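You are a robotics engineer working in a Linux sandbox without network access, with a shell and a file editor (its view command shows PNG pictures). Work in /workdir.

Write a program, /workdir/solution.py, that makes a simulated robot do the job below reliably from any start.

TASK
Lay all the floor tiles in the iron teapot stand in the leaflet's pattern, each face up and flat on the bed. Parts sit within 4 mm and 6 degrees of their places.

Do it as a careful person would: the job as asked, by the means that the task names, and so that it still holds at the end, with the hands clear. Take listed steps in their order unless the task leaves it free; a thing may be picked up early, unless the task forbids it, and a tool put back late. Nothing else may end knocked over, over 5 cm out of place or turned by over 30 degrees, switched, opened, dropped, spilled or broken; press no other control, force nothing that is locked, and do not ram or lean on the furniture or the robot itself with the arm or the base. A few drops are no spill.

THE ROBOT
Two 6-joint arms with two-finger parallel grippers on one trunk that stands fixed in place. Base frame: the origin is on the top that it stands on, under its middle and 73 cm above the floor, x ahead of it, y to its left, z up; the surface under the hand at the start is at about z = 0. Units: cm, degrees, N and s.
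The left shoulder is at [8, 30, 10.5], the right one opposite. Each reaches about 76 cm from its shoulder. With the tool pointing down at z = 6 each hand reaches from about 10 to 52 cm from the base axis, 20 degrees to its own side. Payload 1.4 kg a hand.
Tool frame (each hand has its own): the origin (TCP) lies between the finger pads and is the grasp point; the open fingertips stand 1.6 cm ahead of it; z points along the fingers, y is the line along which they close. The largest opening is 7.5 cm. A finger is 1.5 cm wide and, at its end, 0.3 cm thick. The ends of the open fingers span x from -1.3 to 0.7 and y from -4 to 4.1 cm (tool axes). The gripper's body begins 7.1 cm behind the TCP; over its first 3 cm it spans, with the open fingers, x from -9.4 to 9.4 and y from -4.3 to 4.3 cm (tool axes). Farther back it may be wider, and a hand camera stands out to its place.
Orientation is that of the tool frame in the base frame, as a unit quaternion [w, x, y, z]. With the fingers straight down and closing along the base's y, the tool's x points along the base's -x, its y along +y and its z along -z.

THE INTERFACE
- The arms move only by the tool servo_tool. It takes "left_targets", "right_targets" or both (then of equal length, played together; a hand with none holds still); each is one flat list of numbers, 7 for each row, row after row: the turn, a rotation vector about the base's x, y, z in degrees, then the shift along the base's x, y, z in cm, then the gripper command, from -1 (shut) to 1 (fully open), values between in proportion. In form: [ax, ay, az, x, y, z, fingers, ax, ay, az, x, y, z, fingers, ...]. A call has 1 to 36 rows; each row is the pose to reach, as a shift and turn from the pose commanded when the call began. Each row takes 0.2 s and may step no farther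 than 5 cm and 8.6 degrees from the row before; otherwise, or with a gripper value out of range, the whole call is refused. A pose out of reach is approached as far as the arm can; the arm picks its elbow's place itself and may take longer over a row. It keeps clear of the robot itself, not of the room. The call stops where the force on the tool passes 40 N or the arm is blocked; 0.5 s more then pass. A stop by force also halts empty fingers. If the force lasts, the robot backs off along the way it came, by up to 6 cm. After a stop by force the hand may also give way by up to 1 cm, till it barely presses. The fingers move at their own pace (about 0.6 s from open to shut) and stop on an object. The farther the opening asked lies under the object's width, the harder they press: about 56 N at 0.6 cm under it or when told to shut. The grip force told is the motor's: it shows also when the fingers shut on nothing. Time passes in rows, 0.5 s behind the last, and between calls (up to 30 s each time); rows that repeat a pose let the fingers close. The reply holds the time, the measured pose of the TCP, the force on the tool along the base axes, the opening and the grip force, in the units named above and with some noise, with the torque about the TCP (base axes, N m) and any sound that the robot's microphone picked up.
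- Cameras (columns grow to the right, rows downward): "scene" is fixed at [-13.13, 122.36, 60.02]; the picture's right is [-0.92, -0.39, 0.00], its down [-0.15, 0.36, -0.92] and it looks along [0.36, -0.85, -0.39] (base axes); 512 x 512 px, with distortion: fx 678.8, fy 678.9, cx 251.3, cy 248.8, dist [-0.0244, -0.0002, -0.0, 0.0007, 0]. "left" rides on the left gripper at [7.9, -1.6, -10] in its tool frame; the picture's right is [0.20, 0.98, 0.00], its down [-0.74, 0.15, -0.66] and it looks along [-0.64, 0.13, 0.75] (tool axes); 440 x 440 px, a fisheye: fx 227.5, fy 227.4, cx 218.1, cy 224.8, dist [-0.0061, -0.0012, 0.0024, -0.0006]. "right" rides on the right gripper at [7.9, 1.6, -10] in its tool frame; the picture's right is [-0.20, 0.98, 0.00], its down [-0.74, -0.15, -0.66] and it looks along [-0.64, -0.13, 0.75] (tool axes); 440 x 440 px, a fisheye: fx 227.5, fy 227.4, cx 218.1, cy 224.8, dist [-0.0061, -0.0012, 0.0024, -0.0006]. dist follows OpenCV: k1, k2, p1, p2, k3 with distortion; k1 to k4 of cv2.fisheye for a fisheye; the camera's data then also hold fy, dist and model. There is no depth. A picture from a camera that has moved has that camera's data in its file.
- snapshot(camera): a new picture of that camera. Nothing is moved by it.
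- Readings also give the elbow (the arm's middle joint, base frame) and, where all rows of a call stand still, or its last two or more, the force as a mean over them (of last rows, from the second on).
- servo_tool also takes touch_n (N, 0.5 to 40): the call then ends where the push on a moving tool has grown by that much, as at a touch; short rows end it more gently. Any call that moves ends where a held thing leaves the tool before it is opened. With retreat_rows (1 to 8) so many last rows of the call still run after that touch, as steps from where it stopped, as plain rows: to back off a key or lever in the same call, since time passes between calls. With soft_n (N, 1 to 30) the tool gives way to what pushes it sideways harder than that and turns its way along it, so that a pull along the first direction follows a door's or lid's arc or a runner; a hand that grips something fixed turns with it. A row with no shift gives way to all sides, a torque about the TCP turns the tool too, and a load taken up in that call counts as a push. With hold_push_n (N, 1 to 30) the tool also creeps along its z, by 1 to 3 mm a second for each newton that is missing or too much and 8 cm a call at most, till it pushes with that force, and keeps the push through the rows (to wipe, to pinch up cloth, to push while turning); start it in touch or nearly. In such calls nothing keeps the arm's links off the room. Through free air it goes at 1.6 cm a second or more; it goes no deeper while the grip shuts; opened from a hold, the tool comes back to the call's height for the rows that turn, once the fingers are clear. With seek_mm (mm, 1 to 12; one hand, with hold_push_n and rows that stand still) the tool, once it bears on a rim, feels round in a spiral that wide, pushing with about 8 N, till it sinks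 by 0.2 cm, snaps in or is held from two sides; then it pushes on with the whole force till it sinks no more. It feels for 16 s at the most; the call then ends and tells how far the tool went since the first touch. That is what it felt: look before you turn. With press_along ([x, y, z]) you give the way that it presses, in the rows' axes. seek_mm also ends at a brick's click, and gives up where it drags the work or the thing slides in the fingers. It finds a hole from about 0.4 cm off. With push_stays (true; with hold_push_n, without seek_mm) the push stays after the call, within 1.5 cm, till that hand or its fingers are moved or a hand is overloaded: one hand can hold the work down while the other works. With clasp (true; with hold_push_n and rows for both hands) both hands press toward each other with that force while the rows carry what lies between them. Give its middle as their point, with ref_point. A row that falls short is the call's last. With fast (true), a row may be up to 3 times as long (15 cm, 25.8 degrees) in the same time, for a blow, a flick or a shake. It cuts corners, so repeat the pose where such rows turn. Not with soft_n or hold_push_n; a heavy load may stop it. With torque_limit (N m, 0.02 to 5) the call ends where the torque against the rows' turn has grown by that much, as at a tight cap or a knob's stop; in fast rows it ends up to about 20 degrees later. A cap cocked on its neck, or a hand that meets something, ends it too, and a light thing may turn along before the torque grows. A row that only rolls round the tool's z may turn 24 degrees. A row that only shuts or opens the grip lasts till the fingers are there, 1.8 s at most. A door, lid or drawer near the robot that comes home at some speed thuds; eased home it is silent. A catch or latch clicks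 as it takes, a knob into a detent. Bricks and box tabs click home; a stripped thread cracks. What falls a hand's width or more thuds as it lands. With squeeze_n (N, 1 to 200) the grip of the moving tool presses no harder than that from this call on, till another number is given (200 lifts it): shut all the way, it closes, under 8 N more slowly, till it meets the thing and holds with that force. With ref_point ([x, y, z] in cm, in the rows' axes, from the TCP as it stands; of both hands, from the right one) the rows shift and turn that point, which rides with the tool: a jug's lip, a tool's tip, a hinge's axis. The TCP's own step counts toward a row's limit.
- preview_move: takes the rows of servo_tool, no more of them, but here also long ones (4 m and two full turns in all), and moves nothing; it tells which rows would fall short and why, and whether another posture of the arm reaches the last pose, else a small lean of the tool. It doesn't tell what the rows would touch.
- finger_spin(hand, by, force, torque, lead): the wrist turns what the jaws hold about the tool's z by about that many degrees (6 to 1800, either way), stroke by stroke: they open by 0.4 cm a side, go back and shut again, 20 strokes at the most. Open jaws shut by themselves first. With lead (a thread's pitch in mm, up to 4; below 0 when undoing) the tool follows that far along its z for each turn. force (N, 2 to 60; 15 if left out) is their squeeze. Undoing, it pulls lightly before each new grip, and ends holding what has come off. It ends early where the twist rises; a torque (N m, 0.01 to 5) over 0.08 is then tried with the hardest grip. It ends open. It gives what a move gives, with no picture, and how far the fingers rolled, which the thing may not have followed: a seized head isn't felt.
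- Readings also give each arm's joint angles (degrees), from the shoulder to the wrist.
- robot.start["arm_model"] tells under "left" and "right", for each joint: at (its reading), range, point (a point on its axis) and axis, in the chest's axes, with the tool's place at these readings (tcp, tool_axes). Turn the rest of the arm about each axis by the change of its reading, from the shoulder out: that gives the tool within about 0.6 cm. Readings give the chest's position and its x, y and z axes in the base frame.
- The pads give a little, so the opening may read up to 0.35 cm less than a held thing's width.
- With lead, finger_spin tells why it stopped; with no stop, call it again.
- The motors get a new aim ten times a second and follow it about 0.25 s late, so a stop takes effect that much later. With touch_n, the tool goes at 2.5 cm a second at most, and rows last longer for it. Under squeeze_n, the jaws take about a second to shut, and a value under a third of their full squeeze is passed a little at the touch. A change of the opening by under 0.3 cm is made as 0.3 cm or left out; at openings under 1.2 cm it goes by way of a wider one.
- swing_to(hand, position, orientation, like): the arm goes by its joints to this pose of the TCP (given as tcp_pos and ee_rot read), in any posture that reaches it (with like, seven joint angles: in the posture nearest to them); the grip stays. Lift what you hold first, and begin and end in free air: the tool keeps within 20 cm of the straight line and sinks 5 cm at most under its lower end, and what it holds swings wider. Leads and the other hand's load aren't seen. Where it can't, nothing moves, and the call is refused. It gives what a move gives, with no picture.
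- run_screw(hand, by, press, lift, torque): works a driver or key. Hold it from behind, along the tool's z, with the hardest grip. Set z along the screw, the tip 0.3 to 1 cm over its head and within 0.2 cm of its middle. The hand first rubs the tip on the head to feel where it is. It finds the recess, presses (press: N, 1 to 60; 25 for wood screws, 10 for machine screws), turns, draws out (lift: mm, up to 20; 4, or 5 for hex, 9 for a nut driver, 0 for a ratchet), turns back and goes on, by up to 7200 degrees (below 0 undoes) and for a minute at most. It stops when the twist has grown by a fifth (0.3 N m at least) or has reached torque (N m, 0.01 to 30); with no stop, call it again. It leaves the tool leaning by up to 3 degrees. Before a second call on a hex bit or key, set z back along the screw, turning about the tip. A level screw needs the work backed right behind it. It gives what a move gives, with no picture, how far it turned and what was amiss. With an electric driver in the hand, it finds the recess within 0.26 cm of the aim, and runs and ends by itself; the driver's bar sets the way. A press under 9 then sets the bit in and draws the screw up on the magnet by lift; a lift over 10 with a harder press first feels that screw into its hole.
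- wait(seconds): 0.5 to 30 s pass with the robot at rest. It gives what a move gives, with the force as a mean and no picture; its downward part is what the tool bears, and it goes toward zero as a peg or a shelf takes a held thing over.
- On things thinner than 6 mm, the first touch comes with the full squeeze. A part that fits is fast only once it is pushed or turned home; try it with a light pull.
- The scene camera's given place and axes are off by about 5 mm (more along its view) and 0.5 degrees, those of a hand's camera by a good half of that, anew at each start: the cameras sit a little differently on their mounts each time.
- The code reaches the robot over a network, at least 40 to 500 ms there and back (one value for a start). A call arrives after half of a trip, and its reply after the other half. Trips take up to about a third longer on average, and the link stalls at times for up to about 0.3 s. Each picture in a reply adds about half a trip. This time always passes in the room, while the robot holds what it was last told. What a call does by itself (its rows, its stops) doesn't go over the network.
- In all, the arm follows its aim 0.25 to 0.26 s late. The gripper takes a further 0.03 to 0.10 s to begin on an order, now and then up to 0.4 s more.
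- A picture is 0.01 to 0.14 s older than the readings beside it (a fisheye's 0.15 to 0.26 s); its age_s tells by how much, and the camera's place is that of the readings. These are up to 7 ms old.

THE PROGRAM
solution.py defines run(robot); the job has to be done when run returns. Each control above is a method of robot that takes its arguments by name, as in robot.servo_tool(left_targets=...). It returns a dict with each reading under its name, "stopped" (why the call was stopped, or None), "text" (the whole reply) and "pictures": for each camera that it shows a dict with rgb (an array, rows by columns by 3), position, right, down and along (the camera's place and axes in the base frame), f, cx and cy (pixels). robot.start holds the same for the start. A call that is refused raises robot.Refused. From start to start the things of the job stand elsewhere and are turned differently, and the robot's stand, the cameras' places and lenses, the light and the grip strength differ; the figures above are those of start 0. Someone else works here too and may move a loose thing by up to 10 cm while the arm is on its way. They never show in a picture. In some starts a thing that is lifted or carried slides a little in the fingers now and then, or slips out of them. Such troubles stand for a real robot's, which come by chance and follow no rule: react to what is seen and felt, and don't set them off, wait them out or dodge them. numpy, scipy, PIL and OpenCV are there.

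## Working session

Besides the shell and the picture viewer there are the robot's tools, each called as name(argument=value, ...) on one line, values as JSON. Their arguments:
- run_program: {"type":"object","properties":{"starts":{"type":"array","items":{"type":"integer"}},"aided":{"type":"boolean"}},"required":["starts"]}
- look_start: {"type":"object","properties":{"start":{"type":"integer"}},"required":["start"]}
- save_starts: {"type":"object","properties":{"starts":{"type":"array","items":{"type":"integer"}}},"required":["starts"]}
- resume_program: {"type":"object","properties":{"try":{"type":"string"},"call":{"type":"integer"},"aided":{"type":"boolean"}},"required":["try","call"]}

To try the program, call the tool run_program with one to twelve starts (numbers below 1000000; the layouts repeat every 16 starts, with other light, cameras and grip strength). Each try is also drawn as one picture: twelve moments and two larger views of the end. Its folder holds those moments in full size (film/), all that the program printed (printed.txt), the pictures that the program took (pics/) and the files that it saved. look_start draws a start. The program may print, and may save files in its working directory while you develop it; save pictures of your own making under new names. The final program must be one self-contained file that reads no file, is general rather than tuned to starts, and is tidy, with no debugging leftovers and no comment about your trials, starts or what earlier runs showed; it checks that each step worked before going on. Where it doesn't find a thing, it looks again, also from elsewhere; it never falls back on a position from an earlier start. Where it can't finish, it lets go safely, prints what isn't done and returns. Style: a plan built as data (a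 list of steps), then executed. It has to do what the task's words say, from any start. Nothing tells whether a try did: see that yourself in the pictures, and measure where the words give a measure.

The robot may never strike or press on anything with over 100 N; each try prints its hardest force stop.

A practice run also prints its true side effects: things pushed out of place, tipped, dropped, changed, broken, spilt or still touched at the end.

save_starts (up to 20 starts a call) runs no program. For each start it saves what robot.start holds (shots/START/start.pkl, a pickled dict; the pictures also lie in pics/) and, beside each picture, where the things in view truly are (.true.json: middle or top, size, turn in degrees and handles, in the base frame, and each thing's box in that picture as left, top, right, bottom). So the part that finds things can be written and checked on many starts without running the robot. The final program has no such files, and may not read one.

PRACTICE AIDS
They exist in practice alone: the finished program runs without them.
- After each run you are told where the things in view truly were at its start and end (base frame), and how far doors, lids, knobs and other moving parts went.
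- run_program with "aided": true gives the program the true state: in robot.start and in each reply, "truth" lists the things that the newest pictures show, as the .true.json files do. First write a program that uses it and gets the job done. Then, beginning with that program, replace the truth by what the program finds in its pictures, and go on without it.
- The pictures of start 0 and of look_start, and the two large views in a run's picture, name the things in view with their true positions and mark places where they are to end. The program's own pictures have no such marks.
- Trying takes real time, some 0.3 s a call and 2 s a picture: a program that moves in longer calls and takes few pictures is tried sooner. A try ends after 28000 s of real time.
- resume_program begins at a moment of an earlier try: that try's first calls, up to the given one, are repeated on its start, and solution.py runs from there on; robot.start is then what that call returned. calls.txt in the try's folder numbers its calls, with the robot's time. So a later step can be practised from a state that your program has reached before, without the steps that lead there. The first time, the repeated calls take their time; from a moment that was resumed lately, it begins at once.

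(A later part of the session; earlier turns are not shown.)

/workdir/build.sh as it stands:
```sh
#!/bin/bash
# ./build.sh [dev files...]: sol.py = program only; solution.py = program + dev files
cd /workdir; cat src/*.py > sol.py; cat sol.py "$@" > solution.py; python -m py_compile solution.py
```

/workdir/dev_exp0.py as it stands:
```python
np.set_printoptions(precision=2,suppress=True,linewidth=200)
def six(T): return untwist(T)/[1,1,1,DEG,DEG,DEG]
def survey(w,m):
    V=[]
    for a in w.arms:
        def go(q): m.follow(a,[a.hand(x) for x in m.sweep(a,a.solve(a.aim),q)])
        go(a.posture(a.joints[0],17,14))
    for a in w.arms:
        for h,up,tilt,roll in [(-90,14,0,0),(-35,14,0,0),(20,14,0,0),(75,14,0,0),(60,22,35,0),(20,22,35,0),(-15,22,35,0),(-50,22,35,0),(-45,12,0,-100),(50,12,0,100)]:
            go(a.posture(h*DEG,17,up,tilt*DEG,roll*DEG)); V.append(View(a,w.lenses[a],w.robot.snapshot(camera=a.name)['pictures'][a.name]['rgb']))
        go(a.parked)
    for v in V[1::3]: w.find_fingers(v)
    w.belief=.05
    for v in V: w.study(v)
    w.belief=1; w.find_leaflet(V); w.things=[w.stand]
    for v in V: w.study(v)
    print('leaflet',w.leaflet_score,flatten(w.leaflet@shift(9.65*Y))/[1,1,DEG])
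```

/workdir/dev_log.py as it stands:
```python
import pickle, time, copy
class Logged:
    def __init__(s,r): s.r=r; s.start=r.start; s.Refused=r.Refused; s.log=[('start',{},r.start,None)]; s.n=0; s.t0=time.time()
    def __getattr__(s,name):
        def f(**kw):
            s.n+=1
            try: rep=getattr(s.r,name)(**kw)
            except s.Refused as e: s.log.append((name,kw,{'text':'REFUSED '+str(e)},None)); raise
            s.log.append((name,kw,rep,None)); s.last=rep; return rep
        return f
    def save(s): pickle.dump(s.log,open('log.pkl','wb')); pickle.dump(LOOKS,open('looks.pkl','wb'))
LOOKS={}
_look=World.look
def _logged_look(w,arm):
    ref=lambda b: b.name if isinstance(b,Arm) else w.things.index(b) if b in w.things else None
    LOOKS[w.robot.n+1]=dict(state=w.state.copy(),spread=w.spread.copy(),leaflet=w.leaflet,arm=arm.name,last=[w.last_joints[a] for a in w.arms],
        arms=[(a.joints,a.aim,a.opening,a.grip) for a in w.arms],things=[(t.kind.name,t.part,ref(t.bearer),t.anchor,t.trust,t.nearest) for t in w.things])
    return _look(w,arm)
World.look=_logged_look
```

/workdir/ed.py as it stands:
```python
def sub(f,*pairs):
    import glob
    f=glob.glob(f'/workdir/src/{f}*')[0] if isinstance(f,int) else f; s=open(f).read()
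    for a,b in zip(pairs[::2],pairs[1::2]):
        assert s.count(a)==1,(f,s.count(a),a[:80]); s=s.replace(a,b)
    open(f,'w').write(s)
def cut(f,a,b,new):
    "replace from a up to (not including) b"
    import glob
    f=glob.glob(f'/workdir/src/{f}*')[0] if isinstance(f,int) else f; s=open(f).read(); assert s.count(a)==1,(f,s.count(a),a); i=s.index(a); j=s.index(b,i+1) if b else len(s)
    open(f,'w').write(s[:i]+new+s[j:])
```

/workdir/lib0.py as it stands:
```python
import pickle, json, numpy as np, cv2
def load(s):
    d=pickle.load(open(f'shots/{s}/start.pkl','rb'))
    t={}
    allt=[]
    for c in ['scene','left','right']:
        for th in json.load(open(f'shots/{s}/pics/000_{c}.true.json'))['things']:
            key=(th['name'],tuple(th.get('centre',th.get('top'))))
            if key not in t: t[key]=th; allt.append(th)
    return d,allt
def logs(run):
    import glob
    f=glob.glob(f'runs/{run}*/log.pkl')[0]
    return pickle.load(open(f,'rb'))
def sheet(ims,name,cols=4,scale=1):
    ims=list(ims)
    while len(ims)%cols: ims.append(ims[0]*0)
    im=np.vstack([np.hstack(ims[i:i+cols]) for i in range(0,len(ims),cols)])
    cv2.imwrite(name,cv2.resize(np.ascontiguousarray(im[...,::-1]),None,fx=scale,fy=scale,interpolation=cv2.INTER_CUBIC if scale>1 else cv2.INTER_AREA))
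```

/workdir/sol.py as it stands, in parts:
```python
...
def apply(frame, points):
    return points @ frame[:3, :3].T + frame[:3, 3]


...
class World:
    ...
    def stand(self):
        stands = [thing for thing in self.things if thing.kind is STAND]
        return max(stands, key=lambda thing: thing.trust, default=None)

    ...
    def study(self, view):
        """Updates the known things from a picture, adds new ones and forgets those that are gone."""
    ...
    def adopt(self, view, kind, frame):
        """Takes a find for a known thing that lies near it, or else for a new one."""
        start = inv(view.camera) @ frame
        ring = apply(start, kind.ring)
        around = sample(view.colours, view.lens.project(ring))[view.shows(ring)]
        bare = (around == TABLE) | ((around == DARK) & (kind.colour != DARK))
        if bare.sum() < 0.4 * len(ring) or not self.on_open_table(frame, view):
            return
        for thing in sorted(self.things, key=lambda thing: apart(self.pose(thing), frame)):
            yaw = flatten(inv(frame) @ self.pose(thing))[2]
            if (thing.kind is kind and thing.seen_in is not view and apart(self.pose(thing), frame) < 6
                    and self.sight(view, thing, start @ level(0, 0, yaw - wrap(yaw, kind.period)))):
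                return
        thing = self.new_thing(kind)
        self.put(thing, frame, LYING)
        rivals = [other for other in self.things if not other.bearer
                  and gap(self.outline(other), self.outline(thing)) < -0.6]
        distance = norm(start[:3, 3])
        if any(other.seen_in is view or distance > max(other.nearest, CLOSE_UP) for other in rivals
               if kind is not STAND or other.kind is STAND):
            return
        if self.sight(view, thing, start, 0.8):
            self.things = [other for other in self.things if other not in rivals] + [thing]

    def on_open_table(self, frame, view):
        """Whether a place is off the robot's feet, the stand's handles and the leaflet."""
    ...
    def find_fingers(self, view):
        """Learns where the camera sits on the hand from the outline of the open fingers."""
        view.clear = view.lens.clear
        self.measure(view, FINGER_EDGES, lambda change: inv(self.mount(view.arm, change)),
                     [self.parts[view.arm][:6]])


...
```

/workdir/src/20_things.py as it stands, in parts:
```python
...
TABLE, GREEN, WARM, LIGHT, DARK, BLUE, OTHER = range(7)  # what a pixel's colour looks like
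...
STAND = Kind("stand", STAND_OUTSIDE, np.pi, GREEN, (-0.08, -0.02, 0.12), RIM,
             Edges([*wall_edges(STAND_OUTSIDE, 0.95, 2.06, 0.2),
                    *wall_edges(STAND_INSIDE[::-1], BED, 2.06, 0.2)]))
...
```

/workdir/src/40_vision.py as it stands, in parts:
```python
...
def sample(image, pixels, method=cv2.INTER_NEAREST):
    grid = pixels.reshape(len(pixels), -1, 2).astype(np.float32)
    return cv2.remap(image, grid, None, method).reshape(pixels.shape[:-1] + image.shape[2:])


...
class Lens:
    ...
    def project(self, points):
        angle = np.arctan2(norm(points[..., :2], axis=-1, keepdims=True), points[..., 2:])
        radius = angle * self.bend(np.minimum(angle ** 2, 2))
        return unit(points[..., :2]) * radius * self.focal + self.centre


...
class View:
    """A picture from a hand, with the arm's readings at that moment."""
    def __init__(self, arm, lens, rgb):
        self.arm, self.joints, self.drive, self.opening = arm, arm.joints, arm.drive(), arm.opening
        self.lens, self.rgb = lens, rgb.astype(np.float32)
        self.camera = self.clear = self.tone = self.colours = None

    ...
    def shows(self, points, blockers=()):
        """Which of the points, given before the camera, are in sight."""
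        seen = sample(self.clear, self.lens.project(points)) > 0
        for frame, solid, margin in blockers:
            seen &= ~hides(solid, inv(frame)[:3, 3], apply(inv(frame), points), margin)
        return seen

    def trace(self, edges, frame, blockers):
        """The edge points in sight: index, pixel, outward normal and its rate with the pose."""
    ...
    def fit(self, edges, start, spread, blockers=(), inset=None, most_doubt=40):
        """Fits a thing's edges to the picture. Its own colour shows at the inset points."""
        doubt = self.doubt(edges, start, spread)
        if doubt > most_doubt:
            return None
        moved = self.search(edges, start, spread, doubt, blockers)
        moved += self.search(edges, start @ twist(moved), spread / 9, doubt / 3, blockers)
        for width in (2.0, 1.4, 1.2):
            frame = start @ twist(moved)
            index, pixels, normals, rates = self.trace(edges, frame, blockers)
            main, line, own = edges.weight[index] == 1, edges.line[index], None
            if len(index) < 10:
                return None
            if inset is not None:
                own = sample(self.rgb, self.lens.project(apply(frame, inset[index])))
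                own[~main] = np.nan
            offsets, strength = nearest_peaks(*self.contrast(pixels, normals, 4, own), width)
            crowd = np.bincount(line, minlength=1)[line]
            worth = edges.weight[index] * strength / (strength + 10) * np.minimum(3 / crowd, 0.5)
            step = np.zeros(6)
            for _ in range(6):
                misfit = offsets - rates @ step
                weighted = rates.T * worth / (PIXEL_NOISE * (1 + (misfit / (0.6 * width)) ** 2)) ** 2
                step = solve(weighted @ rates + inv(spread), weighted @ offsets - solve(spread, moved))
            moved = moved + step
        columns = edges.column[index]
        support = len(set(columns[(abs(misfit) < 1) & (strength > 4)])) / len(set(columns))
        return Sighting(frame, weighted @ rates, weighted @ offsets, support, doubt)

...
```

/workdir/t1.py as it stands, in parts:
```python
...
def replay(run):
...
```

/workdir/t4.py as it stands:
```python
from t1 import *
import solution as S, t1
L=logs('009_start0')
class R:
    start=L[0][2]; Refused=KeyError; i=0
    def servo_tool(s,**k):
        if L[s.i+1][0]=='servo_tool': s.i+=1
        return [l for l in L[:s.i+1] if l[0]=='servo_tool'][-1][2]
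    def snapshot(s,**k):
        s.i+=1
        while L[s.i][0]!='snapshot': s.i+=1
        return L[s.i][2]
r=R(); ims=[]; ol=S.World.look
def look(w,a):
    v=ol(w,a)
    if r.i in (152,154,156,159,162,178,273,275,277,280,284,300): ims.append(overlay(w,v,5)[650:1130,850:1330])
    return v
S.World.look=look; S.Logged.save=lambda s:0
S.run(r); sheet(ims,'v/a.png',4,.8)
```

View /workdir/v/a.png

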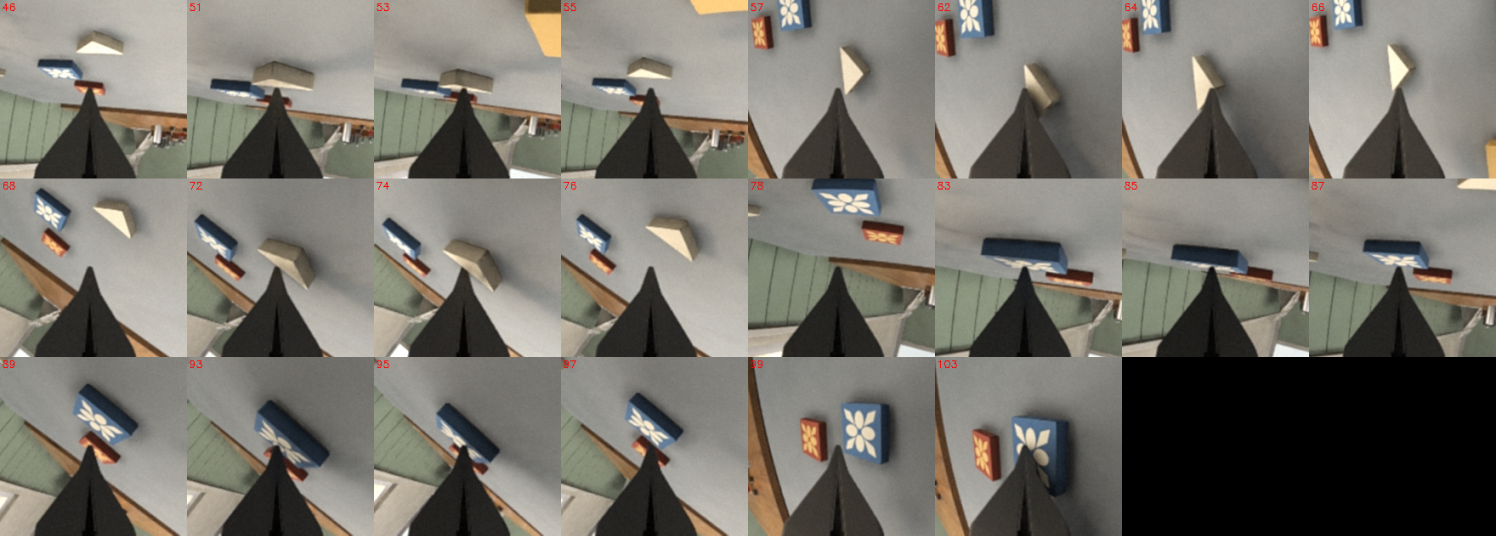

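```bash
cd /workdir
cat > t3.py <<'E'
from t1 import *
of=View.fit
def fit(s,edges,*a,**k):
    r=of(s,edges,*a,**k)
    if edges is STAND.edges: print('  fit',r and (round(r.support,2),round(r.doubt,1)),end='')
    return r
View.fit=fit
w,V=replay('009_start0'); V=V[:20]
for v in V[1::3]: w.find_fingers(v); print(w.state[w.parts[v.arm][:3]])
w.belief=.05
for i,v in enumerate(V): print(' |',i,end=''); w.study(v); print(' n',len(w.things),w.stand and w.stand.trust,end='')
E
python t3.py
```

```text
[-0.    0.45 -0.45]
[-0.01  0.46 -0.46]
[-0.01  0.46 -0.46]
[ 0.    0.17 -0.44]
[-0.01  0.18 -0.44]
[-0.02  0.17 -0.45]
[-0.02  0.17 -0.45]
 | 0 n 2 None | 1 n 5 None | 2 n 10 None | 3 n 10 None | 4 n 13 None | 5 n 16 None | 6  fit (0.55, np.float64(4.6)) n 17 None | 7  fit (0.42, np.float64(4.5)) n 17 None | 8 n 17 None | 9 n 16 None | 10 n 16 None | 11 n 17 None | 12 n 18 None | 13 n 17 None | 14 n 16 None | 15  fit (0.62, np.float64(4.2)) n 16 None | 16  fit (0.71, np.float64(4.7)) n 17 None | 17 n 17 None | 18 n 17 None | 19 n 16 None
```

```bash
cd /workdir && cat > t3.py <<'E'
from t1 import *
of=View.fit; ims=[]
def fit(s,edges,start,*a,**k):
    r=of(s,edges,start,*a,**k)
    if edges is STAND.edges and r:
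        print('  fit',r and (round(r.support,2),round(float(r.doubt),1)),end=''); sc=3
        im=cv2.resize(s.rgb.astype(np.uint8),None,fx=sc,fy=sc,interpolation=cv2.INTER_CUBIC)
        for T,c in ((start,(255,0,0)),(r.pose,(255,255,0))):
            P=s.trace(edges,T,())[1]
            for p in P: cv2.circle(im,tuple(int(x) for x in ((p+.5)*sc-.5)*16),14,c,-1,cv2.LINE_AA,4)
        ims.append(cv2.getRectSubPix(im,(700,450),tuple(P.mean(0)*sc)))
    return r
View.fit=fit
w,V=replay('009_start0'); V=V[:20]
for v in V[1::3]: w.find_fingers(v)
w.belief=.05
for i,v in enumerate(V): print(' |',i,end=''); w.study(v); print(' n',len(w.things),w.stand and w.stand.trust,end='')
sheet(ims[:4],'v/a.png',2)
E
python t3.py >/dev/null
```

```text
(no output)
```

View /workdir/v/a.png

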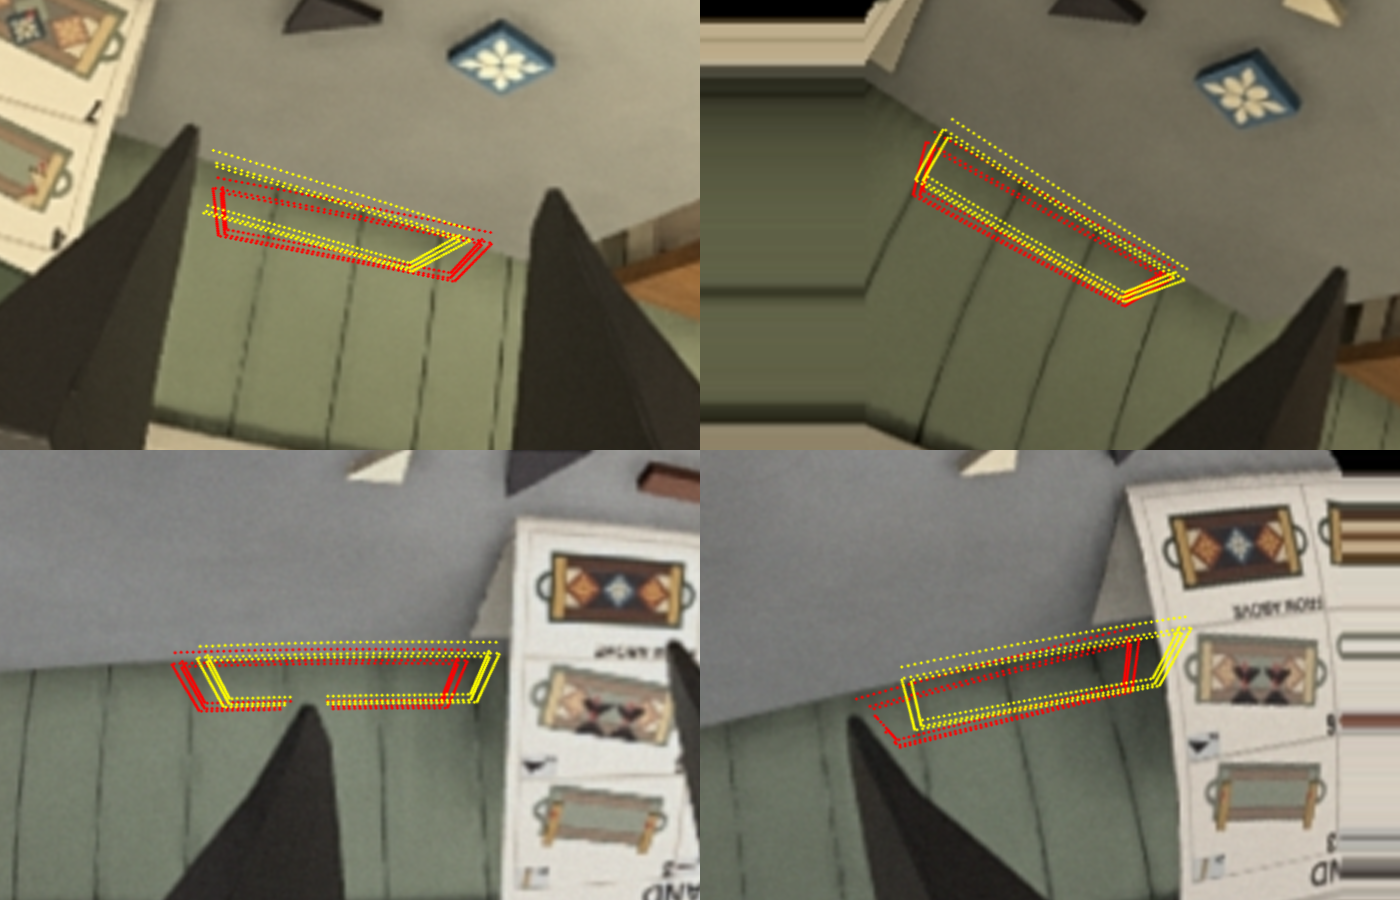

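```bash
cd /workdir && python - <<'E'
from ed import *
sub(50,'''        ring = apply(start, kind.ring)
        around = sample(view.colours, view.lens.project(ring))[view.shows(ring)]
        bare = (around == TABLE) | ((around == DARK) & (kind.colour != DARK))
        if bare.sum() < 0.4 * len(ring) or not self.on_open_table(frame, view):
''','''        rings = apply(start, np.array([kind.ring, kind.ring + kind.height * Z]))
        around = sample(view.colours, view.lens.project(rings))[:, view.shows(rings[0])]
        bare = ((around == TABLE) | ((around == DARK) & (kind.colour != DARK))).any(0)
        if bare.sum() < max(0.4 * len(kind.ring), 0.6 * len(bare)) or not self.on_open_table(frame, view):
''')
sub(40,'(strength > 4)]','(strength > 1.5 * self.grain + 1)]','''        self.camera = self.clear =''','''        self.grain = np.median(norm(np.diff(self.rgb, axis=1), axis=2)[lens.clear[:, 1:] > 0])
        self.camera = self.clear =''')
E
./build.sh dev_log.py dev_exp0.py dev_exp1.py; echo "print([round(float(v.grain),1) for v in V])" >> t3.py; python t3.py;  python t4.py | grep -E "seen|closed|lifted|carried|settled|down|released" | cut -c1-62 | paste - - 
```

```text
 | 0 n 2 None | 1 n 5 None | 2 n 11 None | 3 n 10 None | 4  fit (0.97, 6.8) n 14 1 | 5  fit (0.99, 1.9) n 16 2 | 6 n 17 2 | 7 n 17 2 | 8 n 17 2 | 9  fit (1.0, 1.8) n 16 3 | 10 n 16 3 | 11 n 17 3 | 12  fit (0.94, 3.0) n 18 4 | 13 n 18 4 | 14  fit (0.99, 1.9) n 18 5 | 15  fit (0.99, 1.2) n 18 6 | 16 n 18 6 | 17 n 18 6 | 18 n 18 6 | 19  fit (0.98, 1.7) n 18 7[1.7, 1.7, 1.4, 1.7, 1.7, 1.7, 1.7, 1.7, 1.4, 1.7, 2.4, 2.4, 2.4, 2.4, 3.0, 2.4, 2.4, 2.4, 2.2, 2.4]
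long border left seen True call 46	  closed True [ 0.09 -0.02 -0.05  1.35  0.88 -0.09] 2.06 sd [0
  lifted True [ 0.03 -0.01  0.04 -0.6  -0.04  0.18] 2.06 sd [0	  carried True [ 0.01 -0.01  0.07 -1.28 -0.32  0.19] 2.06 sd [
  settled True [-0.01 -0.01  0.14 -1.9  -0.89  0.26] 2.06 sd [	  down True [-0.02  0.01  0.17 -1.16 -1.37  0.14] 2.06 sd [0.0
  released True [ 0.06  0.01  0.    0.   -0.   -0.32]	short border left seen True call 81
  closed True [ 0.14  0.04 -0.09 -0.17 -0.41 -0.22] 2.06 sd [0	  lifted True [ 0.14  0.04 -0.1  -0.7  -0.36 -0.22] 2.06 sd [0
  carried True [ 0.15  0.02 -0.11 -1.96 -0.48 -0.19] 2.06 sd [	  settled True [ 0.15  0.05 -0.11  0.53 -0.46 -0.21] 2.06 sd [
  down True [ 0.16  0.04 -0.11 -0.16 -1.42 -0.27] 2.06 sd [0.0	  released True [-0.07  0.05 -0.    0.    0.    0.04]
small triangle left seen True call 147	  closed True [-0.07 -0.06 -0.15 -1.9   0.23  0.57] 2.31 sd [0
  lifted True [-0.08 -0.07 -0.16 -1.99 -0.05  0.67] 2.31 sd [0	  carried True [-0.1  -0.07 -0.18 -1.8   0.03  0.66] 2.31 sd [
  settled True [-0.09 -0.05 -0.18 -1.41  0.01  0.33] 2.31 sd [	  down True [-0.12 -0.07 -0.22 -1.51  0.55  0.28] 2.31 sd [0.1
  released True [ 0.02 -0.23  0.   -0.   -0.   -0.08]	red flower right seen True call 214
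  closed True [ 0.1  -0.04  0.1  -1.   -0.27 -0.03] 4.93 sd [0	  lifted True [ 0.08 -0.04  0.1  -0.8   0.02 -0.07] 4.93 sd [0
  carried True [ 0.08 -0.04  0.1  -0.81  0.15 -0.09] 4.93 sd [	  settled True [ 0.08 -0.02  0.11 -0.58  0.09  0.08] 4.93 sd [
  down True [ 0.1  -0.04  0.1  -0.8  -0.53  0.01] 4.93 sd [0.0	  released True [-0.06 -0.04 -0.    0.    0.   -0.08]
large triangle right seen True call 272	  closed True [ 0.01 -0.04 -0.03 -1.27 -0.56 -0.68] 3.36 sd [0
  lifted True [ 0.05 -0.05 -0.07 -1.24 -0.24 -0.87] 3.36 sd [0	  carried True [ 0.04 -0.06 -0.09 -2.19 -0.27 -0.91] 3.36 sd [
  settled True [ 0.02 -0.02 -0.07 -0.93 -0.5  -0.17] 3.36 sd [	  down True [ 0.07 -0.03  0.01 -3.27 -6.22 -0.44] 3.36 sd [0.0
  released True [ 0.49 -0.17  0.    0.   -0.   -1.93]	
```

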